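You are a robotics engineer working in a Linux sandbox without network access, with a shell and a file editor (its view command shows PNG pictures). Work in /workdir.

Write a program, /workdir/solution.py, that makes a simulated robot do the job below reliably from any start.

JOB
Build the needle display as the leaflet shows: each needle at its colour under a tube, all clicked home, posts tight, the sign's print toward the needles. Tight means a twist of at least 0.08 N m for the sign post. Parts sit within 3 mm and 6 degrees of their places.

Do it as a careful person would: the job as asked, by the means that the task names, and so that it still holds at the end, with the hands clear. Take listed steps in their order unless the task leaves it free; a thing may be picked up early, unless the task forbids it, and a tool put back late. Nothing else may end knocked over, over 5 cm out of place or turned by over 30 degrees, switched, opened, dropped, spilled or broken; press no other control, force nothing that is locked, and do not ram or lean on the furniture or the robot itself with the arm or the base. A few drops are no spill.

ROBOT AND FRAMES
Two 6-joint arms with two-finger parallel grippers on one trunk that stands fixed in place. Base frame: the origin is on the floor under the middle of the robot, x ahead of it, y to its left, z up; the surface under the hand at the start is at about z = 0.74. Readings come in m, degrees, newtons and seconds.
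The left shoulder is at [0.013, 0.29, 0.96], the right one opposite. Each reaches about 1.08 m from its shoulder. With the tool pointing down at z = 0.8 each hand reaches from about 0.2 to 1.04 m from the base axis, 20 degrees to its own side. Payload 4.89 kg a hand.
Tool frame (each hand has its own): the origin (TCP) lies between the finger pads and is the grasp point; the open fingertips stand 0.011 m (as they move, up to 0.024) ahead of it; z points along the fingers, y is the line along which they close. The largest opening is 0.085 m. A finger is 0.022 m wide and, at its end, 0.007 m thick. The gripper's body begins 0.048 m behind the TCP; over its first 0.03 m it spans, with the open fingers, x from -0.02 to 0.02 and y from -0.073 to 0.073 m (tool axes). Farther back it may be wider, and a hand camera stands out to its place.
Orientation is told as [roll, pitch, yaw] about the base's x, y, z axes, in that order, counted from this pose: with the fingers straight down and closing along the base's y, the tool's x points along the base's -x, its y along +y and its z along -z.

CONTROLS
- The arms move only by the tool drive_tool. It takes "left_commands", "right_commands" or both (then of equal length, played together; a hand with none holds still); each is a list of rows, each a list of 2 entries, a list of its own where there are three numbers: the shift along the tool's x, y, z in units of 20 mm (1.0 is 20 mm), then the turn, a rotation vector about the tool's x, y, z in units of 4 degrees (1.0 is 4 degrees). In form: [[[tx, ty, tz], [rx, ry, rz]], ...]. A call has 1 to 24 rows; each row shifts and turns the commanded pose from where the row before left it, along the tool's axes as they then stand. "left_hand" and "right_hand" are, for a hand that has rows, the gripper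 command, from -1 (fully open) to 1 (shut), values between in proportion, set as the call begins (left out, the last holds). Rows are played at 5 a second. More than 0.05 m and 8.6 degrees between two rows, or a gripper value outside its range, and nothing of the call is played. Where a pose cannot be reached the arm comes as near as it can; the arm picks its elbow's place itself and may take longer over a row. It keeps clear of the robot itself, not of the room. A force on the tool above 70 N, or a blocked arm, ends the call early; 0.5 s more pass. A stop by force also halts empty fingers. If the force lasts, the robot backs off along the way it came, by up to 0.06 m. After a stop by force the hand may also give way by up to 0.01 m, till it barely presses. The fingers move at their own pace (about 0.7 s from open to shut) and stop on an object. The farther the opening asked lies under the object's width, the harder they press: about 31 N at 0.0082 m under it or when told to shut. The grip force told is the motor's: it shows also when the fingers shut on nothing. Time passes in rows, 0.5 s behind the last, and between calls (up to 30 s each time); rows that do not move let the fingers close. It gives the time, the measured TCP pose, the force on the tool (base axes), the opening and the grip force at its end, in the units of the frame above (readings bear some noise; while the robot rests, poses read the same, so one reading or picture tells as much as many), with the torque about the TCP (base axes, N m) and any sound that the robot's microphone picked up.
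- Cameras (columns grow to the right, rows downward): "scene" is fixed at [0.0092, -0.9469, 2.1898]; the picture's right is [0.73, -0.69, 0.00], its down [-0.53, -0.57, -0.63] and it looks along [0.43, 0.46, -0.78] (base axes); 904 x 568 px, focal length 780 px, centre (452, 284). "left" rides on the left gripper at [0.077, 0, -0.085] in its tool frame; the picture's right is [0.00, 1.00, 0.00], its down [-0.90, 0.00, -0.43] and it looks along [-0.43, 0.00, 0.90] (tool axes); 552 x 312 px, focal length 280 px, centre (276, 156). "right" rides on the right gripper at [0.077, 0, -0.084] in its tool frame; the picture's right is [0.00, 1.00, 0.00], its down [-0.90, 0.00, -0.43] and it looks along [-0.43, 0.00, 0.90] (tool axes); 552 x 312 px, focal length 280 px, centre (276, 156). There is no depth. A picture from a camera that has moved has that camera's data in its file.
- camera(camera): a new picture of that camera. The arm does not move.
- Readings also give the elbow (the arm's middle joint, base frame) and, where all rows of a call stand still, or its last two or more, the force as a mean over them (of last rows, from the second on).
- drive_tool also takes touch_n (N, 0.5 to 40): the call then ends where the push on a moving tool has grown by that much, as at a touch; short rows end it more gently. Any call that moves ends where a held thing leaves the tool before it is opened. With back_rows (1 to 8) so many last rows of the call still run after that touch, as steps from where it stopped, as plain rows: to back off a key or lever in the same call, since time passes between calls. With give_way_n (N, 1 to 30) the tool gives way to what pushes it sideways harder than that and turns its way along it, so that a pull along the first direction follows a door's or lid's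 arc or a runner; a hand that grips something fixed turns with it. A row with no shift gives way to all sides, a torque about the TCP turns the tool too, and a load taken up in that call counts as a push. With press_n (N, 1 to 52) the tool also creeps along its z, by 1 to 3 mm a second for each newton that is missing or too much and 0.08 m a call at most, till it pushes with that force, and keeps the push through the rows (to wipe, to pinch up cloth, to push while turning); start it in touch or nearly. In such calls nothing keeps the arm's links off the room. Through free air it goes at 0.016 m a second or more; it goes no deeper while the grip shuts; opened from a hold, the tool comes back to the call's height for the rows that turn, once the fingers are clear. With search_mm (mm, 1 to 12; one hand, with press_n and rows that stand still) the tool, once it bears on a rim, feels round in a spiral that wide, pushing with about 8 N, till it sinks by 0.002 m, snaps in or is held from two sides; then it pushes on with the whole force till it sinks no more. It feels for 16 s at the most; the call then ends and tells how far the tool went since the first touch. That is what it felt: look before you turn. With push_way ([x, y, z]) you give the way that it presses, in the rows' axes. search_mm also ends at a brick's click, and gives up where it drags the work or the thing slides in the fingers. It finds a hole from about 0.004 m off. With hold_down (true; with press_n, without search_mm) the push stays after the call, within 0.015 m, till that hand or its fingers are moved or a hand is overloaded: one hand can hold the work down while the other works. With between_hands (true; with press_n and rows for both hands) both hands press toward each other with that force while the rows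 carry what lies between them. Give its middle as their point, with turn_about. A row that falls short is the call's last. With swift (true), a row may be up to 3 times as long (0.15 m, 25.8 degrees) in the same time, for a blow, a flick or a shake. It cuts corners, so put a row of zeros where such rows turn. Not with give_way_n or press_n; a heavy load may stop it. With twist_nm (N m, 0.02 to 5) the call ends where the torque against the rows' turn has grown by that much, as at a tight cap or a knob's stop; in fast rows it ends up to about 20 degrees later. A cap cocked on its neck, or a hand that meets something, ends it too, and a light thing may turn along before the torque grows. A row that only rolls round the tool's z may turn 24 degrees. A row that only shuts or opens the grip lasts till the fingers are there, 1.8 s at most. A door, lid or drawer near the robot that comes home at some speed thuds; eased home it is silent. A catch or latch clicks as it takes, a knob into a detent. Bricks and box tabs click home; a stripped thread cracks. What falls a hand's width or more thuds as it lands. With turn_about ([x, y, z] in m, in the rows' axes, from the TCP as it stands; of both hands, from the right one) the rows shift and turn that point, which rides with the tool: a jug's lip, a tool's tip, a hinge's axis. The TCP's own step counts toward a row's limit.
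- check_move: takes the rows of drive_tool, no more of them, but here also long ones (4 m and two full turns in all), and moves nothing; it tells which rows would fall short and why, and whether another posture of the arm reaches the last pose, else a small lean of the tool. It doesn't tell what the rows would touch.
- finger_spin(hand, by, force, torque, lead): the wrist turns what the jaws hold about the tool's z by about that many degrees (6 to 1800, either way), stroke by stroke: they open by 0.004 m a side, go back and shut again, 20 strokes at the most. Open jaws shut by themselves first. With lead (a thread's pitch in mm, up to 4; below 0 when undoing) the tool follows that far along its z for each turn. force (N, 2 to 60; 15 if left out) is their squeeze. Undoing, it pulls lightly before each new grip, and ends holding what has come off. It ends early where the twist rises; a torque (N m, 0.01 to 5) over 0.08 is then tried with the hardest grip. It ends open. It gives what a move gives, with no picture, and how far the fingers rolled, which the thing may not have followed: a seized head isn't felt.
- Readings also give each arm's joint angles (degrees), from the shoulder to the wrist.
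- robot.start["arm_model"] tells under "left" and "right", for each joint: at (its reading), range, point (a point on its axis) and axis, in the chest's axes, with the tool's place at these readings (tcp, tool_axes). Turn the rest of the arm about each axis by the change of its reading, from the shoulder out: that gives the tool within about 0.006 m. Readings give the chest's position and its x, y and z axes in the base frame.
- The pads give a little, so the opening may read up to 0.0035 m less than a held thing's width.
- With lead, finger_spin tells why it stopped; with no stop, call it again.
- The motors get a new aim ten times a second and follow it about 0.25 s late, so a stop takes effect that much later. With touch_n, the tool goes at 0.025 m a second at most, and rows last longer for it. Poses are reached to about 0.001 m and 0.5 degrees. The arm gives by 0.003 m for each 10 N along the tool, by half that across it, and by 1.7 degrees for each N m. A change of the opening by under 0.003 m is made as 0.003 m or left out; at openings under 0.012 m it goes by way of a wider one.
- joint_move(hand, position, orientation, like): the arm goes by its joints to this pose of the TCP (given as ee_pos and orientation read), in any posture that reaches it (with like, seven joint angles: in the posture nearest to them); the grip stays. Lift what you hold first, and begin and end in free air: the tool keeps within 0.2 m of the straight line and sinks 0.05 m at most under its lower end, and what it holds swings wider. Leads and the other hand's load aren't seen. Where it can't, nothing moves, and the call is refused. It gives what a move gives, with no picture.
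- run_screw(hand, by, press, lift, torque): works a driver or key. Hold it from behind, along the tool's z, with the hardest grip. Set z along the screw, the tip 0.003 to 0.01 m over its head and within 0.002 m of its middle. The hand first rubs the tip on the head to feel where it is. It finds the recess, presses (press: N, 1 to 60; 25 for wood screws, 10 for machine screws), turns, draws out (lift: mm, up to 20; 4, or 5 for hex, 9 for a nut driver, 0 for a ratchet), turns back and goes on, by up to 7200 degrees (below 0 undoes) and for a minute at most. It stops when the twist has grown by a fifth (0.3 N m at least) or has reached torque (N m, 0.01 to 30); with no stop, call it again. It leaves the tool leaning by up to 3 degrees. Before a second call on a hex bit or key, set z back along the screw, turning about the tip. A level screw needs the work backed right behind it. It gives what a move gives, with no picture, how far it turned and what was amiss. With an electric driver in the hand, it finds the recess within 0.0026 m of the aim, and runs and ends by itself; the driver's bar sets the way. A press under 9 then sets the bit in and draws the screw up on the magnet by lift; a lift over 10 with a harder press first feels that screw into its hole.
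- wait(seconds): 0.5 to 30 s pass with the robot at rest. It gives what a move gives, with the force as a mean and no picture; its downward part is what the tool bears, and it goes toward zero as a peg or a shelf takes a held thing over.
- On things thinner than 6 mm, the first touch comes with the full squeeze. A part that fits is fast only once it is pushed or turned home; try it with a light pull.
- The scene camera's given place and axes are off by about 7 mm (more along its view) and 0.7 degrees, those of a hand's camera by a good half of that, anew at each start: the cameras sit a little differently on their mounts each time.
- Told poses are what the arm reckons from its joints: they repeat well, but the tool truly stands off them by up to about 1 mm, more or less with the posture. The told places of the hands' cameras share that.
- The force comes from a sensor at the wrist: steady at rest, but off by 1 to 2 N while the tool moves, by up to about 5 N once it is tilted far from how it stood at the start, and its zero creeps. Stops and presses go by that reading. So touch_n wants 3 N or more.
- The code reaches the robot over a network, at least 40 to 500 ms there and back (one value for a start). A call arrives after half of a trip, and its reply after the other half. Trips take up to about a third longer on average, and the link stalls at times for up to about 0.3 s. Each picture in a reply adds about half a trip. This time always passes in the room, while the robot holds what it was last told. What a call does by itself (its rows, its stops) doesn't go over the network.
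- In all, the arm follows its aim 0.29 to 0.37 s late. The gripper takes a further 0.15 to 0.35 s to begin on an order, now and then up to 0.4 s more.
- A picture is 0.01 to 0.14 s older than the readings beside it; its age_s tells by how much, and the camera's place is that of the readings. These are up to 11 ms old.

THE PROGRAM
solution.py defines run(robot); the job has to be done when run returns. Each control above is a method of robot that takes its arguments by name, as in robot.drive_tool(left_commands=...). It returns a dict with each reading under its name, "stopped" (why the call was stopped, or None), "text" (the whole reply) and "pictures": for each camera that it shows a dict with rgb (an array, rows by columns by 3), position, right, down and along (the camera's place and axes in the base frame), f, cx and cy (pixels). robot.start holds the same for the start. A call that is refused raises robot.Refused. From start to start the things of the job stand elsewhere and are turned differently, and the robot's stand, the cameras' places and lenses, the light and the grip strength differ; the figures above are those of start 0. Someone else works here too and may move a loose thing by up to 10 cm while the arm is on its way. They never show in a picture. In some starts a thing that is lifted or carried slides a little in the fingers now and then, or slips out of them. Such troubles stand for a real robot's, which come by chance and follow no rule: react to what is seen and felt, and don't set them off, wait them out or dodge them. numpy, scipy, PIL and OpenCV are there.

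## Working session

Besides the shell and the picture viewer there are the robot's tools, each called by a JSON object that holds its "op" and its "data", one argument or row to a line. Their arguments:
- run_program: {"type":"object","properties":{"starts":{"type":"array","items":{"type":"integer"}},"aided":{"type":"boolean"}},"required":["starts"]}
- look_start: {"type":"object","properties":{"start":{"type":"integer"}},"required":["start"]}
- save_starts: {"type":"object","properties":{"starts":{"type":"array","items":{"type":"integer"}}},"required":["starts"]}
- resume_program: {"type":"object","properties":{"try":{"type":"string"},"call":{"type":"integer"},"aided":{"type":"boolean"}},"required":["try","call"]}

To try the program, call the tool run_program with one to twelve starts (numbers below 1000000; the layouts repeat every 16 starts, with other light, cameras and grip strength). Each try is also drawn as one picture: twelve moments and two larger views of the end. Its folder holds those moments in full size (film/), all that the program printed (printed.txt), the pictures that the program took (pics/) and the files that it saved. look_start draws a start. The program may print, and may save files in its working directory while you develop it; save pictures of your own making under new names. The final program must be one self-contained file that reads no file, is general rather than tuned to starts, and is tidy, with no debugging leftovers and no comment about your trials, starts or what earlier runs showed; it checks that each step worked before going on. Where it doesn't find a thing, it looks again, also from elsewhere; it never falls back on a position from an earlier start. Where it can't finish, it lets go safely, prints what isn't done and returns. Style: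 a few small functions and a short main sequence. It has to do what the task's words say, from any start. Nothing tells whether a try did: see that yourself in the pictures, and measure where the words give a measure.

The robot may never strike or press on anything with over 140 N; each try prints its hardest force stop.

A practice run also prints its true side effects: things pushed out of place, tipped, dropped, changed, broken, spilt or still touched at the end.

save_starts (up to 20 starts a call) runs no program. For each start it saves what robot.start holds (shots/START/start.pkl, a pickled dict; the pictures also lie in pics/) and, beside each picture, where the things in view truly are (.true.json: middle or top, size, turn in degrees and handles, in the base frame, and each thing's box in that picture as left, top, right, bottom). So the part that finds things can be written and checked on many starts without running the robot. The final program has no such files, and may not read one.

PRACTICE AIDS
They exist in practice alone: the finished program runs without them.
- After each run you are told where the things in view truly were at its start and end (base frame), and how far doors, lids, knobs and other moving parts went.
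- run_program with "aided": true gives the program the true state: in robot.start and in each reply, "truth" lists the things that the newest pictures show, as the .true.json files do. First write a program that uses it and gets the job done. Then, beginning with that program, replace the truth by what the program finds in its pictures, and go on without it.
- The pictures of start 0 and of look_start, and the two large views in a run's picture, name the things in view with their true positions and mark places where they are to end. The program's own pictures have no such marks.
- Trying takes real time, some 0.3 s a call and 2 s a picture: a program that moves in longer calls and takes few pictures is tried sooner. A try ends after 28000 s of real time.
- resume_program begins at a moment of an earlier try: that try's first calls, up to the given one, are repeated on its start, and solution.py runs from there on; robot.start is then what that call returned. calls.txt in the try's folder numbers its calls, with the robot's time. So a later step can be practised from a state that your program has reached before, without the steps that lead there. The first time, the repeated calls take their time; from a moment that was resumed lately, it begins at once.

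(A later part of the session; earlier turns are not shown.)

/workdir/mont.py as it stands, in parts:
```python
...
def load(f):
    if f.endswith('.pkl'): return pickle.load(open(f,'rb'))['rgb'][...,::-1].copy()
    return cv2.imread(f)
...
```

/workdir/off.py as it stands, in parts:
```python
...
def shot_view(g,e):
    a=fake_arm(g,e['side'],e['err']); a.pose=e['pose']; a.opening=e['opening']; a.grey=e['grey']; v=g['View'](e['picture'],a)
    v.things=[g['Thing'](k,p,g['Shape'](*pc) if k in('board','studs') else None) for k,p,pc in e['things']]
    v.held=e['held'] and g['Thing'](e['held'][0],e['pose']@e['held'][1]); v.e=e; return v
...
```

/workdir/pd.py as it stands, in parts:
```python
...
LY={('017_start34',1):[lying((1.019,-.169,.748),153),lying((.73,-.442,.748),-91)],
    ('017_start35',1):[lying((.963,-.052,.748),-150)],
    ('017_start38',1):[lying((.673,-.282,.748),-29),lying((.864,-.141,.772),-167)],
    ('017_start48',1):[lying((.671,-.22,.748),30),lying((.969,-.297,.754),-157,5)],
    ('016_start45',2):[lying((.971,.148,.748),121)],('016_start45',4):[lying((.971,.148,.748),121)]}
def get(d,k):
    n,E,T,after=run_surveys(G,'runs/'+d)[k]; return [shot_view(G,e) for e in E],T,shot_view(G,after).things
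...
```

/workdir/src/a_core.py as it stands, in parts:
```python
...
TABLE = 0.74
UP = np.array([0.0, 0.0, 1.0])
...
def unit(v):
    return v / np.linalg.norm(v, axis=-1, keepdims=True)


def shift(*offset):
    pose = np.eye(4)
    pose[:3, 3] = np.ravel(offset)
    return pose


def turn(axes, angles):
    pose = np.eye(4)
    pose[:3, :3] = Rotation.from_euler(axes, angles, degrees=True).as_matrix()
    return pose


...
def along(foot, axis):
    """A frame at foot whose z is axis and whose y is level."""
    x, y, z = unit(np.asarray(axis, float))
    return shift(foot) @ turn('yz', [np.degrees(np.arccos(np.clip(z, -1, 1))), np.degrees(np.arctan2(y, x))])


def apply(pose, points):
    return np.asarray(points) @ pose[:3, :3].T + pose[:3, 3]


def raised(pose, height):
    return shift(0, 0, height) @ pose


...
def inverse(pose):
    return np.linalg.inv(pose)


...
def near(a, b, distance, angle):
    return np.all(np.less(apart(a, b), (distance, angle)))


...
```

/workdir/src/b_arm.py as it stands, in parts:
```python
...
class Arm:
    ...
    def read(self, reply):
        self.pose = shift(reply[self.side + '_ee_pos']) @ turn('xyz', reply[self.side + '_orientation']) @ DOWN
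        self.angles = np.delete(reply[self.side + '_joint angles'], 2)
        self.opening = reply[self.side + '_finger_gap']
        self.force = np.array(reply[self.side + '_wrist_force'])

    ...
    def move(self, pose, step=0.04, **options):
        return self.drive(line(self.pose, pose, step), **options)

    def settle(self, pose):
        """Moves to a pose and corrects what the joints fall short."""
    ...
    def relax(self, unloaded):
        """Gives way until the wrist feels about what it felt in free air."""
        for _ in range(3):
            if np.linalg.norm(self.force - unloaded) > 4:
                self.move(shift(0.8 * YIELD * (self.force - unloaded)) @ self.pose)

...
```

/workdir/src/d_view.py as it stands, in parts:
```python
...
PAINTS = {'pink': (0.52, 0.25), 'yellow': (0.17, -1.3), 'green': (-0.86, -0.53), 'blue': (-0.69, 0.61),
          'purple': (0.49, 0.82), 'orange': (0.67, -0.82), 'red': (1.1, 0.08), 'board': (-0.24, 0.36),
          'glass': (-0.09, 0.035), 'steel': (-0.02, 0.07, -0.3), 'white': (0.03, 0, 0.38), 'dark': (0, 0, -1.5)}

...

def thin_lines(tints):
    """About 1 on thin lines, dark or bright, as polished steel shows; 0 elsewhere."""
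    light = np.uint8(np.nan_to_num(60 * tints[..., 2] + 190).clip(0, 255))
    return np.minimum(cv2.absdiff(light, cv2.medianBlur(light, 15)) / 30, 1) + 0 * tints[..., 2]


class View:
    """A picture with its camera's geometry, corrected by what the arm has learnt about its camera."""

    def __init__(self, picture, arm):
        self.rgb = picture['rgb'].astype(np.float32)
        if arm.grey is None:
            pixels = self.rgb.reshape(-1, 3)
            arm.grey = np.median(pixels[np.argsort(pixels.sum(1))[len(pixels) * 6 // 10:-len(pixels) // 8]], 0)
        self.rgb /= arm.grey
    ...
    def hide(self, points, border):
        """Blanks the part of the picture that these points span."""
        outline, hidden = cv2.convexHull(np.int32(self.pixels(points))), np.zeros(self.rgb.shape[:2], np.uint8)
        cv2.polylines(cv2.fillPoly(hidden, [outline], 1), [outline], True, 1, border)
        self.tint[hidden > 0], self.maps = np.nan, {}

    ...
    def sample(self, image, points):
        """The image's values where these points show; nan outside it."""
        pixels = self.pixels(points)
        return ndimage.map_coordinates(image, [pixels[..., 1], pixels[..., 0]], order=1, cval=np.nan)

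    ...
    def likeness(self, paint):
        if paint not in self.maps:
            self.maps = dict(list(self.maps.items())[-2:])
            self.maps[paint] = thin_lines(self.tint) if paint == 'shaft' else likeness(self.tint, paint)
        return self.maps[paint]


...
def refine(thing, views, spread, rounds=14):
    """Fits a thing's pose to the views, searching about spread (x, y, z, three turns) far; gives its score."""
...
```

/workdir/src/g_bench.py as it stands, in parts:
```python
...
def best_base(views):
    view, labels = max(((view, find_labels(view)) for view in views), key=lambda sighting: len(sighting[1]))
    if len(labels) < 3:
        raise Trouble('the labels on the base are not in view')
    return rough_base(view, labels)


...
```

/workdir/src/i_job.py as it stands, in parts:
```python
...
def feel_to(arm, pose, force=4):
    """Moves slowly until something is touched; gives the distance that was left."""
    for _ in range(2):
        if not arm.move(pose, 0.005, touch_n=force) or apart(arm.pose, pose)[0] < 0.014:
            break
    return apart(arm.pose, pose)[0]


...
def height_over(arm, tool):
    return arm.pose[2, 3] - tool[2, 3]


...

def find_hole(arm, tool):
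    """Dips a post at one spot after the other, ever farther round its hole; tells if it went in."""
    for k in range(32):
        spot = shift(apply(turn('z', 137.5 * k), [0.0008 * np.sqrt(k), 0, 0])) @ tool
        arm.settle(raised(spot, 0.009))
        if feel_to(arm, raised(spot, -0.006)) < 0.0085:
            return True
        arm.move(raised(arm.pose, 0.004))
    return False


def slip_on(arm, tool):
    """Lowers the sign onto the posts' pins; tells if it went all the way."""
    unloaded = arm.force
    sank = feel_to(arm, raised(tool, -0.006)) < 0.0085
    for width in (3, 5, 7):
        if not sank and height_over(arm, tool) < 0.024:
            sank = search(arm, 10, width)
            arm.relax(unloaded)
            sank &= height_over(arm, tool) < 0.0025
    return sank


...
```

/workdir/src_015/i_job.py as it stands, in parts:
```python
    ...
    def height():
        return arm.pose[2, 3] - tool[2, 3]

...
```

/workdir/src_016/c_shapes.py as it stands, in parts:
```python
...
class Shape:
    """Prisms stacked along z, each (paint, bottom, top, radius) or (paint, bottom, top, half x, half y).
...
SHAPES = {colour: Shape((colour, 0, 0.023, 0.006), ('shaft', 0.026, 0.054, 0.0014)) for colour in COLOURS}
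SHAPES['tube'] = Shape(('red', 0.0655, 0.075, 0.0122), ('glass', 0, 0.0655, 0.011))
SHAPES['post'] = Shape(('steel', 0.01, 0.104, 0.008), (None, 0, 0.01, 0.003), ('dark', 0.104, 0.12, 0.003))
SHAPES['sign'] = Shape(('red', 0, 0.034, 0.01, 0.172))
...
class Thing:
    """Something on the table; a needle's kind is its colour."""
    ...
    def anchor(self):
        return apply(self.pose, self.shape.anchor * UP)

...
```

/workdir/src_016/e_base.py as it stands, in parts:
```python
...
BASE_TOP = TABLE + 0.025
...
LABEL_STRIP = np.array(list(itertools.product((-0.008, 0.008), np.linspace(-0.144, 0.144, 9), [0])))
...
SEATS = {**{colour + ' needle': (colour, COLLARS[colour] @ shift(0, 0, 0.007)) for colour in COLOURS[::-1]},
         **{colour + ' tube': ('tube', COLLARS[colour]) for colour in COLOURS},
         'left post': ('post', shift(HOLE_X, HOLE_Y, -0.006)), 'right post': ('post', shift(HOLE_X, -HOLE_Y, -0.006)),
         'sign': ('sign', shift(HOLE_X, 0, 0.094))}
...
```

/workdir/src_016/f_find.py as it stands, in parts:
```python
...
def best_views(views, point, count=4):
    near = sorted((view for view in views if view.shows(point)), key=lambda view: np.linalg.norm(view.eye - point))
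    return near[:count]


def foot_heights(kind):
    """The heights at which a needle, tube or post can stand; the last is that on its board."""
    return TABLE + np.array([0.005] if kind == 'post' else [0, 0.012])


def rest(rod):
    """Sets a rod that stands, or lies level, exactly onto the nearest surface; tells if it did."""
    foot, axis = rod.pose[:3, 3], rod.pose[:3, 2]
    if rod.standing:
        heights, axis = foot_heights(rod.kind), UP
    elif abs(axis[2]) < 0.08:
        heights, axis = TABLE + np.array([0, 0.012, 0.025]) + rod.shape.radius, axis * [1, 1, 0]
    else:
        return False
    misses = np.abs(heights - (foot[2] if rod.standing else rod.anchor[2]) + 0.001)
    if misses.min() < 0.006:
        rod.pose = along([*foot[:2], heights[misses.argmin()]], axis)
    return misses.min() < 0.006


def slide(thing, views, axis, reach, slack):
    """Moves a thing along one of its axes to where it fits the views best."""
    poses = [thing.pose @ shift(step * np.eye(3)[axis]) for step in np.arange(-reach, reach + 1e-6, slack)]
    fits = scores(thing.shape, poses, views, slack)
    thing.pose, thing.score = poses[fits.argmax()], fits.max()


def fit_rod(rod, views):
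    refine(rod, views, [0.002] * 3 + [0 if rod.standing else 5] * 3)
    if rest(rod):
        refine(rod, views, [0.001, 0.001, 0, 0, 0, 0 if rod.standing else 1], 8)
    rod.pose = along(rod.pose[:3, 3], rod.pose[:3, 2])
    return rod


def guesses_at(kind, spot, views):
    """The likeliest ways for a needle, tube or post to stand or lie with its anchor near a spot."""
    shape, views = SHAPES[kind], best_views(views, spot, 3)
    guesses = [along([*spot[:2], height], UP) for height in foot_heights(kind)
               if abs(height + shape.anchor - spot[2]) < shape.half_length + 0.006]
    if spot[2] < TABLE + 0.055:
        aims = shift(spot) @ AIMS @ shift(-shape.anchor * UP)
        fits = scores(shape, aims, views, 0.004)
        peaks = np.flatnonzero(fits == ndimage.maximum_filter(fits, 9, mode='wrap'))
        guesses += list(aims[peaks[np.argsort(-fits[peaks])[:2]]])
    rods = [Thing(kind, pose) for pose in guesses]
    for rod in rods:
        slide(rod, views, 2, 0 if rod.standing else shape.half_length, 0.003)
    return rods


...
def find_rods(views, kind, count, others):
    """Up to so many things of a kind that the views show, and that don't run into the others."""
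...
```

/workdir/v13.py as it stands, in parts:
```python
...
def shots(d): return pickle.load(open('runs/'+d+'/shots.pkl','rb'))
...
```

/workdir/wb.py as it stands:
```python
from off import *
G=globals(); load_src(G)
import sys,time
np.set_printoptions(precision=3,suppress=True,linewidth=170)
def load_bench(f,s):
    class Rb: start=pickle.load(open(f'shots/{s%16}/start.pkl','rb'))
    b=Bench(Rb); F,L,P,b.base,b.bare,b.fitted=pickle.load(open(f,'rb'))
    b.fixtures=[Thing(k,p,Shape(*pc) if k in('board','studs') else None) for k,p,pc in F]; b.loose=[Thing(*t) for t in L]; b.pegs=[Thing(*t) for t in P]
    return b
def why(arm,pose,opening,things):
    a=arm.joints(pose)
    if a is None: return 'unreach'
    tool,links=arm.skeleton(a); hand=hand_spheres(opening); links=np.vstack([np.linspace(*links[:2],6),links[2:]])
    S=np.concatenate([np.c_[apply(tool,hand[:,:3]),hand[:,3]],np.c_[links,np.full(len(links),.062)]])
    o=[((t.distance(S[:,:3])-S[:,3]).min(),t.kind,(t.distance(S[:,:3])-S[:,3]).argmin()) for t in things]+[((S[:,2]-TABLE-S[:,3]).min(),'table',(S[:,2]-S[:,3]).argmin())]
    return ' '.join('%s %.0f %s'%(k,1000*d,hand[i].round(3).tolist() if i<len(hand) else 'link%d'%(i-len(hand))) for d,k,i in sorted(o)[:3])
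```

```bash
cd /workdir && cat > v18.py <<'EOF'
from pd import *
import re
def mk(tint,w):
    return lambda t:1-np.log2(1+np.linalg.norm((t-np.float32(tint))*np.float32([1,1,w]),axis=-1)/np.hypot(*tint[:2]))
FN={'A':mk((.01,.06,-.1),.07),'B':mk((0,.08,-.2),.1),'M':mk((.007,.066,-.13),.08)}
_l=likeness
G['likeness']=lambda t,p: FN[p](t) if p in FN else _l(t,p)
def S(b,th,pin): return Shape((b,.01,.104,.008),(th,0,.01,.003),(pin,.104,.12,.003))
flip=shift(0,0,.06)@turn('y',180)@shift(0,0,-.06)
FL={('017_start34',0),('017_start38',1),('017_start48',1)}
if sys.argv[1]=='l':
  for (d,k),P in LY.items():
    V,T,th=get(d,k)
    for i,p in enumerate(P):
        p=p@flip if (d,i) in FL else p
        t=fit_rod(Thing('post',p,S('M',None,None)),best_views(V,apply(p,.057*UP),4)); print(d,i,'%.2f'%t.score,np.round(1000*apply(inverse(p),apply(t.pose,.06*UP))-[0,0,60],1))
        for v in best_views(V,t.anchor,6):
            z=np.arange(.049,.0631,.001); L=[v.sample(v.tint[...,2],apply(t.pose,(.057+s*z[:,None])*UP)) for s in (-1,1)]
            print('     cos %.2f'%(unit(v.eye-t.anchor)@t.pose[:3,2]),'thread',np.nan_to_num(10*L[0],nan=99).round().astype(int),'pin',np.nan_to_num(10*L[1],nan=99).round().astype(int))
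else:
  VAR={'old':SHAPES['post'],'A':S('A',None,None),'B':S('B',None,None),'M':S('M',None,None),'Md':S('M',None,'dark')}
  print(' '*18,*['%-22s'%k for k in VAR])
  for d in sorted(glob.glob('runs/01[67]_*/shots.pkl')):
    d=d[:-10]; SH=pickle.load(open(d+'/shots.pkl','rb')); log=open(d+'/log.txt').read()
    for m in re.finditer(r'choose \w+_post \w+ insert from (\S+) stand[^#]*?close[^#]*#(\d+)',log):
        E=[e for e in SH if e['n']<int(m[2])][-2:]; c=np.array(eval(m[1]))/1000
        T=[t for e in SH for t in e['truth'] if 'sign post' in t['name'] and np.linalg.norm(t['centre']-c)<.012 and e['n']<int(m[2])]
        if not T: continue
        vs=[shot_view(G,e) for e in E]; out=[]
        for k,sh in VAR.items():
            t=fit_rod(Thing('post',shift(*c[:2],.745),sh),vs); e=1000*(apply(t.pose,.06*UP)-T[-1]['centre'])
            out.append('%-22s'%('%.2f %s'%(t.score,','.join('%.1f'%x for x in e))))
        print('%-18s'%d[5:],*out,flush=True)
EOF
export OMP_NUM_THREADS=1; (python3 v18.py l > /tmp/l.txt 2>&1 &  python3 v18.py s > /tmp/s.txt 2>&1; wait); cat /tmp/l.txt /tmp/s.txt | cut -c1-210 | tail -90
```

```text
017_start34 0 0.39 [0.  2.  1.1]
     cos -0.57 thread [-5 -5 -6 -5 -5 -4 -3 -2 -1 -2 -2 -1 -1 -1 -1] pin [ 0  0  0  0  0  0 -1 -1 -1 -1 -1  0  0  0  0]
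     cos -0.07 thread [ 2 -1 -5 -7 -8 -8 -8 -8 -6 -3 -1  0  1  1  1] pin [-1 -1 -1 -1  0  0  0  0  0  0  0  0 -1 -1  0]
     cos 0.11 thread [  0   0  -1  -4  -8 -10  -9  -8  -6  -4  -1   0   1   1   1] pin [ 3  3  2  2  3  3  3  3  3  3  3  1  0 -1  0]
     cos -0.54 thread [-5 -6 -7 -7 -8 -7 -5 -4 -3 -2 -2 -1 -1 -1 -1] pin [99 99 99 99 99 99 99 99 99 99 99 99 99 99 99]
     cos -0.84 thread [-1 -1  0  1  1  1  0 -2 -3 -4 -4 -4 -4 -3 -3] pin [ 0  0  0  0  0  0 -1 -1 -1  0  0  0  0  0  0]
017_start34 1 0.44 [ 0.  -0.  -0.6]
     cos -0.25 thread [ -8 -10  -8  -6  -5  -5  -6  -6  -4  -2  -1  -1  -1  -1  -1] pin [ 0 -2 -3 -3 -3 -3 -3 -3 -3 -3 -3 -3 -3 -3 -2]
     cos -0.22 thread [ -6 -10 -10 -10 -10 -11 -10  -8  -5  -2  -1  -1  -1  -1  -1] pin [-1 -2 -3 -3 -2 -2 -2 -2 -2 -2 -2 -2 -2 -2 -1]
     cos -0.60 thread [-5 -5 -5 -5 -5 -4 -4 -3 -4 -3 -3 -2 -2 -2 -1] pin [ 0  0  0  0 -1 -3 -4 -5 -5 -5 -5 -5 -5 -4 -3]
     cos -0.54 thread [-6 -6 -6 -5 -6 -5 -5 -5 -4 -3 -2 -1 -1 -1  0] pin [99 99 99 99 99 99 99 99 99 99 99 99 99 99 99]
017_start35 0 0.32 [-0.   3.1  3.6]
     cos -0.38 thread [-3 -5 -6 -7 -7 -6 -4 -3 -2 -2 -2 -1 -1 -1 -1] pin [ 2  1  0  0 -1 -1 -1 -1 -1 -1 -1 -1 -1 -1 -1]
     cos -0.57 thread [-3 -3 -3 -3 -3 -2  0 -1 -2 -3 -2 -2 -2 -1 -1] pin [ 2  2  2  2  2  0 -1 -2 -2 -3 -2 -1 -2 -2 -2]
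     cos 0.16 thread [ 2  1 -2 -6 -7 -8 -8 -7 -4 -2 -1  0  0  0  0] pin [ 0  0  0  0  0  0  0  0  0  0  0 -1 -1 -1 -1]
     cos -0.39 thread [-5 -6 -6 -6 -5 -4 -3 -3 -2 -2 -2 -1 -1 -1 -1] pin [ 2  1  1  0  0  0 -1 -1 -1  0  0  0 -1 -1 -1]
     cos -0.55 thread [-2 -3 -3 -3 -2 -1 -1  0 -2 -2 -2 -1 -1  0  0] pin [99 99 99 99 99 99 99 99 99 99 99 99 99 99 99]
     cos -0.85 thread [ 3  4  3  3  3  2  0 -2 -3 -3 -4 -4 -4 -4 -4] pin [99 99 99 99 99 99 99 99 99 99 99 99 99 99 99]
017_start38 0 0.42 [0.  0.6 0.2]
     cos 0.05 thread [99 99 99 99 99 99 99 99 99 99 99 99 99 99 99] pin [ 1  1  1  1  1  1  1  1  1  1  1  1  1 -1 -2]
     cos -0.17 thread [-8 -9 -8 -7 -7 -6 -5 -3 -1 -1  0  0  0  0  0] pin [ 2  1  1  1  0  0  0  0  0  1  0  0  0 -1 -1]
     cos -0.52 thread [99 99 99 99 99 99 99 99 99 99 99 99 99 99 99] pin [-1 -1 -1 -2 -3 -5 -5 -5 -5 -4 -4 -4 -4 -4 -4]
     cos -0.66 thread [-6 -6 -6 -6 -5 -3 -3 -3 -4 -3 -3 -2 -2 -2 -2] pin [-1 -1 -1 -1 -1 -1 -2 -4 -5 -5 -5 -4 -4 -4 -4]
     cos 0.34 thread [ 3  2 -1 -6 -9 -9 -9 -7 -2  0 99 99 99 99 99] pin [ 1  1  2  1  2  2  1  1  1  1  1  1  0 -2 -3]
017_start38 1 0.66 [ 1.   0.5 -1. ]
     cos 0.49 thread [  3   3   1  -1  -4  -5  -5  -7  -9 -10 -10 -10 -10 -10 -10] pin [ 1  1  1  1  1  1  1  1  2  2  1  1  2  1 -3]
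     cos -0.28 thread [ -7  -5  -5  -5  -5  -5  -7 -10 -11 -11 -11 -11 -11 -11 -11] pin [ 2  2  2  1 -1 -1 -1 -1 -1 -1 -1 -1 -1 -2 -2]
     cos 0.67 thread [  2   2   2   2   2   2   1  -2  -6  -8 -10 -10 -10 -10 -10] pin [ 1  1  1  1  2  2  1  1  2  2  1  1 -1 -3 -7]
     cos 0.44 thread [99 99 99 99 99 99 99 99 99 99 99 99 99 99 99] pin [ 2  2  2  2  2  2  2  2  2  2  2  2  2  1 -1]
     cos -0.18 thread [ -8  -6  -5  -4  -4  -4  -6  -8  -9 -10 -10 -10 -10 -10 -10] pin [4 3 2 2 2 1 1 1 2 2 2 1 1 1 1]
     cos 0.60 thread [  3   3   3   3   2  -1  -4  -6  -7  -9 -10 -10 -10 -10 -10] pin [99 99 99 99 99 99 99  1  1  1  1  1 -1 -5 -8]
017_start48 0 0.39 [0.  1.1 0.3]
     cos -0.11 thread [ 2  0 -4 -7 -8 -6 -6 -6 -5 -4 -3 -2 -1 -1 -1] pin [99 99 99 99 99 99 99 99 99 99 99 99 99 99 99]
     cos 0.13 thread [ 3  3  2  0 -2 -5 -7 -7 -6 -4 -2 -1  0  0  0] pin [-2 -2 -2 -2 -2 -2 -2 -2 -2 -2 -2 -3 -3 -2 -2]
     cos 0.48 thread [ 1  1  0  0  0  0 -1 -4 -5 -5 -3 -1  0  0  0] pin [99 99 99 99 99 99 99 99 99 99 99 99 99 99 99]
     cos 0.63 thread [ 2  2  2  2  2  2  2  1  1  0 -1 -1 -1  0  0] pin [ 0  0  0  0  0  0  0  0  0 -1 -2 -3 -4 -4 -3]
     cos 0.73 thread [1 1 1 1 1 1 1 1 1 1 0 0 0 0 0] pin [-4 -4 -4 -4 -3 -3 -3 -2 -2 -2 -3 -4 -4 -3 -2]
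     cos -0.35 thread [-5 -6 -7 -7 -6 -6 -6 -5 -4 -3 -2 -1 -1  0  0] pin [99 99 99 99 99 99 99 99 99 99 99 99 99 99 99]
017_start48 1 0.56 [ 1.5 -5.2  2.4]
     cos 0.22 thread [-1 -4 -6 -7 -7 -7 -5 -4 -2 -1  0  0  0  0  0] pin [2 1 1 0 0 0 0 0 0 0 0 0 0 0 0]
     cos -0.36 thread [-3 -2 -1 -1  0  0  0  0  0  0  0  0  0  0  0] pin [-1 -1 -1 -1 -2 -3 -3 -3 -3 -3 -4 -4 -4 -3 -2]
     cos 0.22 thread [-1 -4 99 99 99 99 99 99 99 99 99 99 99 99 99] pin [ 2  1  1  0  0  0  0  0  0  0  0  0  0  0 -1]
     cos 0.69 thread [ 3  3  3  3  3  3  3  3  3  3  3  3  1  0 -2] pin [-3 -4 -3 -2 -2 -2 -2 -2 -2 -2 -2 -2 -2 -2 -2]
     cos 0.24 thread [99 99 99 99 99 99 99 99 99 99 99 99 99 99 99] pin [-10 -10  -9  -9  -8  -8  -8  -8  -8  -8  -8  -8  -8  -8  -8]
     cos 0.72 thread [99 99 99 99 99 99 99 99 99 99 99 99 99 99 99] pin [-2 -3 -5 -5 -5 -4 -4 -5 99 -5 -5 99 99 99 99]
016_start45 0 0.25 [ 0.  -0.5  0.8]
     cos 0.74 thread [ 0  0  0 -1 -2 -2 -3 -3 -3 -3 -3 -3 -3 -3 -3] pin [-4 -3 -3 -3 -4 -4 -4 -3 -2 -2 -1 -2 -3 -4 -5]
     cos 0.42 thread [-2 -3 -3 -3 -2 -2 -2 -3 -3 -3 -3 -3 -3 -2 -2] pin [-2 -2 -2 -2 -3 -3 -3 -3 -3 -4 -4 -4 -5 -5 -5]
     cos 0.79 thread [ 0  0  0  0  0  0 -1 -1 -1 -2 -2 -2 -2 -2 -1] pin [-3 -2 -1 -1 -2 -3 -3 -3 -2 -1  0 -1 -2 -4 -4]
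     cos 0.49 thread [-1 -2 -2 -2 -2 -2 -2 -2 -2 -2 -2 -3 -3 -3 -3] pin [99 99 99 99 99 99 99 99 99 99 99 99 99 99 99]
     cos 0.18 thread [99 99 99 99 99 99 99 99 99 99 99 99 99 99 99] pin [ 0  0 -2 -4 -6 -7 -8 -8 -8 99 99 99 99 99 99]
     cos 0.61 thread [99 99 99 99 99 99 99 99 99 99 99 99 99 99 99] pin [99 99 99 99 99 99 99 99 99 99 99 99 99 99 99]
016_start45 0 0.24 [ 0.  -0.3  2.7]
     cos 0.55 thread [ 0  0 -1 -2 -3 -3 -3 -2 -2 -2 -2 -2 -2 -2 -2] pin [-4 -4 -5 -5 -5 -5 -5 -5 -4 -3 -3 -4 -4 -4 -3]
     cos 0.68 thread [ 1  1  0  0 -1 -2 -2 -2 -1 -1 -1 -1 -1 -2 -2] pin [-3 -1 -2 -4 -4 -4 -4 -4 -3 -1  0 -2 -5 -5 -4]
     cos 0.16 thread [-3 -3 -2 -2 -2 -2 -2 -1 -1 -1 -1 -2 -3 -3 -3] pin [ 1 -1 -3 -6 -8 -8 -7 -7 -6 -5 -3 -3 -2 -2 -2]
     cos 0.66 thread [ 0  0  0  0 -1 -1 -2 -2 -2 -2 -2 -2 -3 -3 -3] pin [-3 -3 -4 -4 -4 -4 -4 -4 -3 -3 -3 -3 -3 -3 -3]
     cos 0.75 thread [ 1  1  1  1  1  1  0  0 -1 -1 -1 -1 -2 -2 -2] pin [ 1  1  0 -1 -2 -4 -6 -7 -7 -7 -7 -7 -7 -7 -7]
     cos 0.35 thread [-1 -2 -3 -4 -4 -4 -4 -4 -4 -4 -4 -4 -3 -3 -3] pin [-1 -2 -2 -2 -2 -2 -2 -2 -2 -3 -3 -3 -3 -4 -4]
                   old                    A                      B                      M                      Md                    
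016_start33        0.45 1.1,-1.6,-0.0     0.61 1.9,-2.4,-0.0     0.60 1.7,-2.0,-0.0     0.61 1.9,-2.3,-0.0     0.45 1.0,-1.7,-0.0    
016_start36        0.41 0.5,-0.5,-0.0     0.48 1.1,-1.1,-0.0     0.50 0.1,-0.6,-6.5     0.47 1.1,-0.9,-0.0     0.36 0.5,-0.5,-0.0    
016_start39        0.38 0.3,-1.3,-0.0     0.56 0.8,-1.8,-0.0     0.56 0.7,-1.5,-6.4     0.55 0.9,-1.8,-0.0     0.41 0.3,-1.6,-0.0    
016_start39        0.39 -0.1,-0.5,-0.0    0.46 -0.1,-0.2,-0.0    0.48 -0.1,-0.4,-0.0    0.47 -0.1,-0.2,-0.0    0.34 -0.2,-0.4,-0.0   
016_start41        0.32 0.4,0.8,-0.0      0.48 0.2,0.1,-0.0      0.51 0.3,0.4,-0.0      0.49 0.4,0.2,-0.0      0.35 0.3,0.4,-0.0     
016_start42        0.46 -1.6,0.7,-0.0     0.51 -1.7,-0.1,-0.0    0.51 -1.6,0.2,-0.0     0.51 -1.7,0.0,-0.0     0.40 -1.7,0.4,-0.0    
016_start43        0.52 1.3,-0.3,-0.0     0.55 0.9,-0.4,-0.0     0.57 0.8,-0.3,-0.0     0.60 0.7,-0.3,-6.5     0.44 1.2,-0.3,-0.0    
016_start44        0.46 2.0,-0.2,-0.0     0.61 2.0,-0.6,-0.0     0.59 2.4,-0.4,-0.0     0.61 2.3,-0.5,-0.0     0.45 1.9,-0.3,-0.0    
016_start45        0.47 -1.8,-0.1,-0.0    0.56 -2.3,-0.5,-0.0    0.58 -1.9,-0.3,-0.0    0.59 -2.2,-0.5,-6.3    0.41 -2.1,-0.2,-0.0   
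016_start45        0.39 -1.1,0.6,-0.0     0.52 -1.0,0.7,-0.0     0.52 -1.0,0.7,-0.0     0.52 -1.0,0.7,-0.0     0.37 -1.1,0.7,-0.0    
017_start34        0.48 -1.2,0.6,-0.0     0.47 -1.7,-0.2,-0.0    0.50 -1.4,0.1,-0.0     0.51 -1.5,-0.1,-5.9    0.37 -1.2,0.3,-0.0    
017_start38        0.42 -0.8,1.0,-6.6     0.56 -0.9,0.3,-0.0     0.58 -0.9,0.7,-0.0     0.56 -0.9,0.5,-0.0     0.38 -0.7,0.8,-6.5    
017_start46        0.44 0.8,1.0,-0.0      0.56 0.4,0.7,-6.2      0.52 0.3,0.9,-0.0      0.56 0.3,0.8,-6.0      0.40 0.6,1.0,-0.0     
017_start47        0.45 -1.0,0.3,-0.0     0.45 -1.4,-0.3,-6.3    0.44 -1.9,0.3,-0.0     0.47 -1.3,-0.2,-6.4    0.31 -1.9,0.5,-0.0    
017_start48        0.44 -0.0,-2.5,-0.0    0.54 -0.6,-2.5,-0.0    0.61 -0.4,-2.4,-6.6    0.55 -0.7,-2.2,-0.0    0.38 -0.4,-2.5,-0.0   
```

```bash
cd /workdir && cat > /tmp/edlib.py <<'EOF'
def sub(f,a,b):
    f='src/'+f+'.py'; s=open(f).read(); assert s.count(a)==1,(f,a,s.count(a)); open(f,'w').write(s.replace(a,b))
def between(f,a,b,new):
    f='src/'+f+'.py'; s=open(f).read(); i=s.index(a); j=s.index(b,i) if b else len(s); open(f,'w').write(s[:i]+new+s[j:])
EOF
cp /tmp/edlib.py edlib.py; cat > /tmp/ed3.py <<'EOF'
from edlib import *
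sub('c_shapes',"('dark', 0.104, 0.12, 0.003)","(None, 0.104, 0.12, 0.003)")
between('d_view',"          'glass':","def thin_lines",'''          'glass': (-0.09, 0.035), 'steel': (0.007, 0.066, -0.13), 'white': (0.03, 0, 0.38)}


def likeness(tints, paint):
    """About 1 for this paint, 0 for the table, and less for what differs even more."""
    tint = np.float32(PAINTS[paint])
    weights = np.float32([1, 1, 0.08 if paint == 'steel' else 1])[:len(tint)]
    difference = np.linalg.norm((tints[..., :len(tint)] - tint) * weights, axis=-1)
    return 1 - np.log2(1 + difference / np.linalg.norm(tint * weights))


''')
between('f_find',"def foot_heights(kind):","def slide(",'''def foot_heights(kind):
    """The heights at which a needle, tube or post can stand: on the table, on the base and on its board."""
    return np.array([TABLE, BASE_TOP, TABLE + (0.005 if kind == 'post' else 0.012)])


def rest(rod):
    """Sets a rod that lies about level exactly onto the nearest surface; tells if it did."""
    heights = np.array([TABLE, TABLE + 0.012, BASE_TOP]) + rod.shape.radius
    misses = np.abs(heights - rod.anchor[2] + 0.001)
    level = abs(rod.pose[2, 2]) < 0.08 and misses.min() < 0.006
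    if level:
        rod.pose = along([*rod.pose[:2, 3], heights[misses.argmin()]], rod.pose[:3, 2] * [1, 1, 0])
    return level


def thread_first(post, views):
    """Turns a lying post end for end if its darker stub, which is the thread, is not at its foot."""
    stubs = post.anchor + np.outer([-1, 1], np.linspace(0.049, 0.056, 8))[..., None] * post.pose[:3, 2]
    votes = [max(0, 0.6 - abs(unit(view.eye - post.anchor) @ post.pose[:3, 2]))
             * np.diff(view.sample(view.tint[..., 2], stubs).mean(1)) for view in views]
    if np.nansum(votes) < 0:
        post.pose = along(2 * post.anchor - post.pose[:3, 3], -post.pose[:3, 2])


''')
between('f_find',"def fit_rod(rod, views):","def guesses_at(",'''def fit_rod(rod, views):
    """Fits the pose of a needle, tube or post; one that stands keeps its height."""
    refine(rod, views, [0.002, 0.002, 0, 0, 0, 0] if rod.standing else [0.002] * 3 + [5] * 3)
    if rest(rod):
        refine(rod, views, [0.001, 0.001, 0, 0, 0, 1], 8)
    if rod.kind == 'post' and not rod.standing:
        thread_first(rod, views)
    rod.pose = along(rod.pose[:3, 3], rod.pose[:3, 2])
    return rod


''')
between('i_job',"def find_hole(arm, tool):","def slip_on(",'''def find_hole(arm, tool):
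    """Touches the base beside a hole with the post, then dips it in ever farther round; tells if it went in."""
    unloaded, beside = arm.force, shift(-0.01, 0, 0) @ tool
    arm.settle(raised(beside, 0.03))
    top = feel_to(arm, raised(beside, -0.008)) - 0.008
    for k in range(36):
        spot = shift(apply(turn('z', 137.5 * k), [0.0008 * np.sqrt(k), 0, top])) @ tool
        arm.move(raised(arm.pose, 0.004))
        arm.settle(raised(spot, 0.004))
        feel_to(arm, raised(spot, -0.011))
        if height_over(arm, spot) < -0.003:
            arm.relax(unloaded)
            return True
    return False


''')
EOF
python3 /tmp/ed3.py; cat f1.py f2.py par.sh
```

```text
from off import *
G=globals(); load_src(G)
import time,sys,os
exec(os.environ.get('X',''))
for s in map(int,sys.argv[1:]):
    V,T=survey_views(G,s); plan=from_above(V); t0=time.time()
    class Rb: start=pickle.load(open(f'shots/{s%16}/start.pkl','rb'))
    b=Bench(Rb); b.base=best_base(V); b.fixtures=[find_leaflet(plan)]+find_boards(plan,V); b.loose=find_sign(plan,V)
    p=[t for t in T if 'sign post' in t['name']]
    if len(p)<2:
        a=np.radians(p[0]['yaw']); c=np.array(p[0]['centre']); T+=[dict(name='sign post',centre=c+k*.06*np.array([np.cos(a),np.sin(a),0])) for k in (1,-1)]
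    o=[]
    for k,n in [('tube',7),('post',2)]+[(c,1) for c in COLOURS[::-1]]:
        F=find_parts(b,V,plan,k); b.loose+=F[:n]; w=k[:2]+':'
        for i,r in enumerate(F):
            c=apply(r.pose,[0,0,r.shape.length/2]); d=min((c-t['centre'] for t in T if (k if k!='post' else 'sign post') in t['name']),key=np.linalg.norm)*1000; e=np.linalg.norm(d)
            w+=('|' if i==n else ' ')+'%.0f'%(100*r.score)+('s' if r.standing and k=='tube' else '')+('' if i>=n and e>8 else '(BAD)' if e>8 else '(%.0f)'%e if e>2.5 else '')
        o.append(w+('MISS' if len(F)<n else ''))
    print(s,'%.0fs'%(time.time()-t0),' '.join(o).replace(': ',':'),flush=True)
    pickle.dump(([(t.kind,t.pose,t.shape.pieces) for t in b.fixtures+b.loose],b.base,(np.abs(plan) < [0.08, 0.08, 0.35]).all(-1)),open(f'view/w{s}.pkl','wb'))
"""needle finder on the surveys after drops"""
from off import *
G=globals(); load_src(G)
import sys,time,os
exec(os.environ.get('X',''))
for arg in sys.argv[1:]:
    d,kinds,lim=arg.split(':')
    R=run_surveys(G,'runs/'+d); leaf=[t for t in shot_view(G,R[0][3]).things if t.kind=='leaflet']
    for n,E,T,after in R[eval('slice(%s)'%lim)]:
        V=[shot_view(G,e) for e in E]; others=leaf+find_boards(from_above(V),V)+[t for t in shot_view(G,after).things if t.kind not in kinds.split(',')+['leaflet','board','studs']]; base=best_base(V)
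        o=[]; [v.hide(apply(base,LABEL_STRIP),3) for v in V]
        for kind in kinds.split(','):
            t0=time.time(); F=find_rods(V,kind,1,others); tr=[t for t in T if kind in t['name']]; others+=F
            o.append(kind[:2]+' '+' '.join('%.2f %s'%(r.score,np.round(1000*(apply(r.pose,.027*UP)-tr[0]['centre'])).astype(int).tolist() if tr else '?') for r in F)+' (%.0fs)'%(time.time()-t0))
        print(d,n,*o,flush=True)
#!/bin/bash
(python3 $1 0 17 18 20 24 25 > /tmp/a.txt 2>&1 &  python3 $1 26 27 29 30 31 > /tmp/b.txt 2>&1; wait); cat /tmp/a.txt /tmp/b.txt
```

```bash
cd /workdir && sed -i 's/shift(-0.01, 0, 0) @ tool/shift(0.008, 0, 0) @ tool/' src/i_job.py && export OMP_NUM_THREADS=1 && time ./par.sh f1.py; cat > f3.py <<'EOF'
"""post finder on surveys"""
from pd import *
import os
exec(os.environ.get('X',''))
for a in sys.argv[1:]:
    d,k=a.split(':'); V,T,th=get(d,int(k)); base=best_base(V); [v.hide(apply(base,LABEL_STRIP),3) for v in V]
    others=[t for t in th if t.kind!='post' or near(t.pose,base@SEATS['left post'][1],.01,5)]; t0=time.time()
    if d.startswith('017') and k=='1': others=[t for t in others if t.kind!='sign']
    G['LEAST_SCORE']['post']=.12
    F=find_rods(V,'post',3,others); tr=[t for t in T if 'sign post' in t['name']]
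    print(a,'%.0fs'%(time.time()-t0),*['%.2f%s%s'%(r.score,'|' if r.standing else '_%.0f'%np.degrees(np.arctan2(r.pose[1,2],r.pose[0,2])),np.int32(1000*apply(r.pose,.06*UP)).tolist()) for r in F],'   T',*[np.int32(1000*np.array(t['centre'])).tolist() for t in tr],flush=True)
EOF
(python3 f3.py 017_start{34,35,38,46,47,48}:1 016_start45:{2,3,4}  > /tmp/l.txt 2>&1 &  python3 f3.py 017_start{34,35,38,46,47,48}:0 016_start45:{5,6,7} > /tmp/s.txt 2>&1; wait); cat /tmp/l.txt /tmp/s.txt
```

```text
0 30s tu:64 61 60(3) 59(3) 57 56 56 po:51 45 or:61 pu:54 bl:38 gr:53 ye:67 pi:50 wh:65
17 34s tu:73 70 70 67(3) 64 62(3) 52s po:53 50 or:73 pu:51 bl:42 gr:57 ye:75 pi:51 wh:64
18 33s tu:63 62 61 61(3) 59s 57 54 po:50 49 or:66 pu:47 bl:43 gr:49 ye:59 pi:50 wh:54
20 32s tu:67(3) 64(3) 63 62(3) 61 59 52s po:53 48 or:62 pu:47 bl:46 gr:49 ye:59 pi:46 wh:49
24 31s tu:68 67 66 64 63 58 51s po:55 49(BAD) or:71 pu:44 bl:39 gr:48 ye:68 pi:50 wh:59
25 29s tu:74 65 62 60 57s 57 56s po:60MISS or:62 pu:53 bl:48 gr:60 ye:61 pi:49 wh:56
26 30s tu:63 63 61 61 60(3) 60(3) 55s po:45 43 or:63 pu:48 bl:49 gr:56 ye:68 pi:53 wh:65
27 31s tu:66 62 60 59(3) 54 53s 51s po:49(3) 43 or:61 pu:46 bl:39 gr:48 ye:60 pi:47 wh:50
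29 33s tu:69(4) 69(3) 69(3) 65(3) 61s(3) 59 57s(3) po:51(4) 50(BAD) or:65 pu:46 bl:50 gr:54 ye:62 pi:52 wh:57
30 30s tu:65 63 63 62 58 58 48s po:50 39(4) or:66 pu:51 bl:51 gr:56 ye:65 pi:47 wh:57
31 31s tu:64 61 60 58 57 56s 54s po:46 40 or:59 pu:48 bl:37 gr:52 ye:56 pi:52 wh:52
017_start34:1 3s 0.62_-90[868, -291, 748] 0.43_-1[729, -442, 748] 0.27_-115[1001, -179, 748]    T [1018, -169, 748]
017_start35:1 3s 0.49|[1040, -215, 804] 0.48_174[713, -456, 748] 0.46_-89[894, 231, 748]    T [1041, -214, 805]
017_start38:1 3s 0.43_-104[751, 294, 748] 0.41_61[672, -281, 748]    T [673, -282, 748]
017_start46:1 4s 0.61_-90[820, -312, 748] 0.44_-74[683, 330, 748] 0.35_-153[688, -236, 760]    T [982, -236, 806]
017_start47:1 2s 0.45|[959, -235, 800] 0.42|[977, -310, 804] 0.41_-91[726, 250, 748]    T [960, -235, 800]
017_start48:1 4s 0.60_103[963, -298, 755] 0.40_121[672, -224, 748]    T [671, -220, 748]
016_start45:2 3s 0.46_88[863, -331, 748] 0.46_-89[857, -343, 760] 0.46_5[833, 470, 748]    T [971, 148, 748]
016_start45:3 3s 0.45_88[863, -330, 748] 0.42_89[741, -388, 748] 0.41_-85[782, 322, 748]    T [971, 148, 748]
016_start45:4 3s 0.48_92[857, -344, 758] 0.39_88[744, -326, 748] 0.37_95[776, 403, 748]    T [971, 148, 748]
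017_start34:0 3s 0.50|[949, -220, 804] 0.50|[948, -278, 804] 0.62_-90[868, -289, 748]    T [950, -220, 805]
017_start35:0 3s 0.50|[1041, -214, 804] 0.46|[1025, -270, 804] 0.48_174[713, -456, 748]    T [1041, -214, 805]
017_start38:0 2s 0.56|[926, -354, 804] 0.51|[929, -295, 804]    T [931, -296, 805]
017_start46:0 3s 0.55|[994, -253, 804] 0.58_-90[819, -307, 748] 0.56_90[815, -320, 760]    T [994, -254, 805]
017_start47:0 3s 0.43|[989, -255, 804] 0.41|[977, -311, 804] 0.45_-95[843, 301, 756]    T [992, -254, 805]
017_start48:0 3s 0.53|[955, -356, 804] 0.37|[975, -411, 804] 0.53_90[700, -388, 748]    T [954, -354, 805]
016_start45:5 3s 0.47_-94[854, -361, 762] 0.46_89[863, -329, 748] 0.46_5[836, 470, 748]    T [971, 148, 748]
016_start45:6 3s 0.47_-91[863, -375, 748] 0.45_-85[781, 333, 748] 0.40_90[742, -330, 748]    T [971, 148, 748]
016_start45:7 3s 0.45_88[863, -332, 748] 0.44_89[741, -348, 748] 0.41_-85[777, 386, 748]    T [971, 148, 748]
real	3m24.545s
user	6m1.435s
sys	0m3.405s
```

```bash
cd /workdir && cat > /tmp/ed4.py <<'EOF'
from edlib import *
between('d_view',"          'glass':","class View:",'''          'glass': (-0.09, 0.035), 'steel': (0.007, 0.066, -0.13), 'white': (0.03, 0, 0.38)}


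def likeness(tints, paint):
    """About 1 for this paint, 0 for the table, and less for what differs even more."""
    tint = np.float32(PAINTS[paint])
    weights = np.float32([1, 1, 0.08 if paint == 'steel' else 1])[:len(tint)]
    difference = np.linalg.norm((tints[..., :len(tint)] - tint) * weights, axis=-1)
    return 1 - np.log2(1 + difference / np.linalg.norm(tint * weights))


def median(image, size):
    """An image with values of about -3 to 1, without the details of under half this size."""
    levels = np.uint8(np.nan_to_num(60 * image + 190).clip(0, 255))
    return (cv2.medianBlur(levels, size) - np.float32(190)) / 60 + 0 * image


def paint_map(tints, paint):
    """A paint's likeness all over a picture. A needle's shaft shows as a thin line, dark or bright."""
    if paint == 'shaft':
        return np.minimum(2 * np.abs(tints[..., 2] - median(tints[..., 2], 15)), 1)
    return median(likeness(tints, paint), 7) if paint == 'steel' else likeness(tints, paint)


''')
sub('d_view',"thin_lines(self.tint) if paint == 'shaft' else likeness(self.tint, paint)","paint_map(self.tint, paint)")
EOF
python3 /tmp/ed4.py; export OMP_NUM_THREADS=1; (python3 f3.py 017_start{34,35,38,46,47,48}:1 016_start45:{2,3,4}  > /tmp/l.txt 2>&1 &  python3 f3.py 017_start{34,35,38,46,47,48}:0 016_start45:{5,6,7} > /tmp/s.txt 2>&1; wait); cat /tmp/l.txt /tmp/s.txt
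```

```text
017_start34:1 3s 0.60_-90[868, -289, 748] 0.50_90[861, -260, 760] 0.40_110[801, 417, 748]    T [1018, -169, 748]
017_start35:1 3s 0.45|[1041, -214, 804] 0.47_174[711, -456, 748]    T [1041, -214, 805]
017_start38:1 3s 0.43_90[590, 50, 748] 0.40_-103[753, 305, 748] 0.36_61[672, -281, 748]    T [673, -282, 748]
017_start46:1 3s 0.58_-90[820, -311, 748] 0.45_-74[682, 331, 748] 0.36_-55[1030, -253, 760]    T [982, -236, 806]
017_start47:1 2s 0.43|[959, -235, 800] 0.39|[976, -311, 804] 0.46_180[758, -463, 748]    T [960, -235, 800]
017_start48:1 3s 0.51_-67[976, -340, 760] 0.35_121[670, -222, 748]    T [671, -220, 748]
016_start45:2 3s 0.46_88[863, -338, 748] 0.46_-90[856, -360, 760] 0.46_5[833, 470, 748]    T [971, 148, 748]
016_start45:3 3s 0.45_91[860, -329, 752] 0.42_90[742, -397, 748]    T [971, 148, 748]
016_start45:4 3s 0.48_88[856, -342, 760] 0.47_-175[822, 470, 748] 0.41_89[744, -329, 748]    T [971, 148, 748]
017_start34:0 3s 0.44|[948, -219, 804] 0.41|[949, -279, 804] 0.59_-90[868, -289, 748]    T [950, -220, 805]
017_start35:0 3s 0.47|[1041, -214, 804] 0.45|[1024, -271, 804] 0.47_174[711, -456, 748]    T [1041, -214, 805]
017_start38:0 4s 0.51|[926, -354, 804] 0.46|[930, -295, 804]    T [931, -296, 805]
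017_start46:0 3s 0.51|[994, -253, 804] 0.55_-90[815, -311, 760] 0.46_15[720, 424, 748]    T [994, -254, 805]
017_start47:0 4s 0.40|[990, -253, 804] 0.38|[975, -312, 804] 0.45_-90[847, 310, 748]    T [992, -254, 805]
017_start48:0 3s 0.48|[955, -356, 804] 0.52_90[700, -387, 748]    T [954, -354, 805]
016_start45:5 3s 0.46_-90[856, -362, 760] 0.45_5[834, 470, 748] 0.43_-85[780, 330, 748]    T [971, 148, 748]
016_start45:6 3s 0.46_92[860, -346, 752] 0.44_-85[780, 343, 748] 0.41_90[743, -334, 748]    T [971, 148, 748]
016_start45:7 3s 0.47_5[833, 469, 748] 0.46_-93[856, -375, 759] 0.42_89[741, -342, 748]    T [971, 148, 748]
```

```bash
cd /workdir && sed -i 's/median(likeness(tints, paint), 7) if/median(likeness(tints, paint), 7).clip(0) if/' src/d_view.py; export OMP_NUM_THREADS=1; (python3 f3.py 017_start{34,35,38,46,47,48}:1 016_start45:{2,3,4}  > /tmp/l.txt 2>&1 &  python3 f3.py 017_start{34,35,38,46,47,48}:0 016_start45:{5,6,7} > /tmp/s.txt 2>&1; wait); cat /tmp/l.txt /tmp/s.txt
```

```text
017_start34:1 3s 0.27_-1[728, -442, 748]    T [1018, -169, 748]
017_start35:1 2s 0.28|[1042, -214, 804] 0.24_-56[966, -54, 752]    T [1041, -214, 805]
017_start38:1 3s 0.31_60[672, -281, 748]    T [673, -282, 748]
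017_start46:1 2s    T [982, -236, 806]
017_start47:1 2s 0.24|[959, -234, 800] 0.23|[977, -311, 804]    T [960, -235, 800]
017_start48:1 3s 0.32_-73[967, -301, 755] 0.26_-59[673, -228, 748]    T [671, -220, 748]
016_start45:2 3s 0.16_31[971, 148, 748]    T [971, 148, 748]
016_start45:3 3s 0.12_-91[741, -410, 748]    T [971, 148, 748]
016_start45:4 3s 0.14_31[973, 149, 748] 0.12_-164[942, 177, 779]    T [971, 148, 748]
017_start34:0 3s 0.28|[948, -220, 804] 0.25|[949, -279, 804]    T [950, -220, 805]
017_start35:0 2s 0.31|[1026, -271, 804] 0.28|[1041, -214, 804]    T [1041, -214, 805]
017_start38:0 2s 0.33|[926, -354, 804] 0.31|[930, -295, 804]    T [931, -296, 805]
017_start46:0 2s 0.31|[995, -252, 804]    T [994, -254, 805]
017_start47:0 2s 0.25|[991, -254, 804] 0.22|[977, -312, 804]    T [992, -254, 805]
017_start48:0 2s 0.22|[1005, -402, 804] 0.20|[994, -406, 825] 0.20|[976, -411, 804]    T [954, -354, 805]
016_start45:5 3s 0.15_31[973, 150, 748]    T [971, 148, 748]
016_start45:6 2s    T [971, 148, 748]
016_start45:7 3s 0.18_30[972, 148, 748]    T [971, 148, 748]
```

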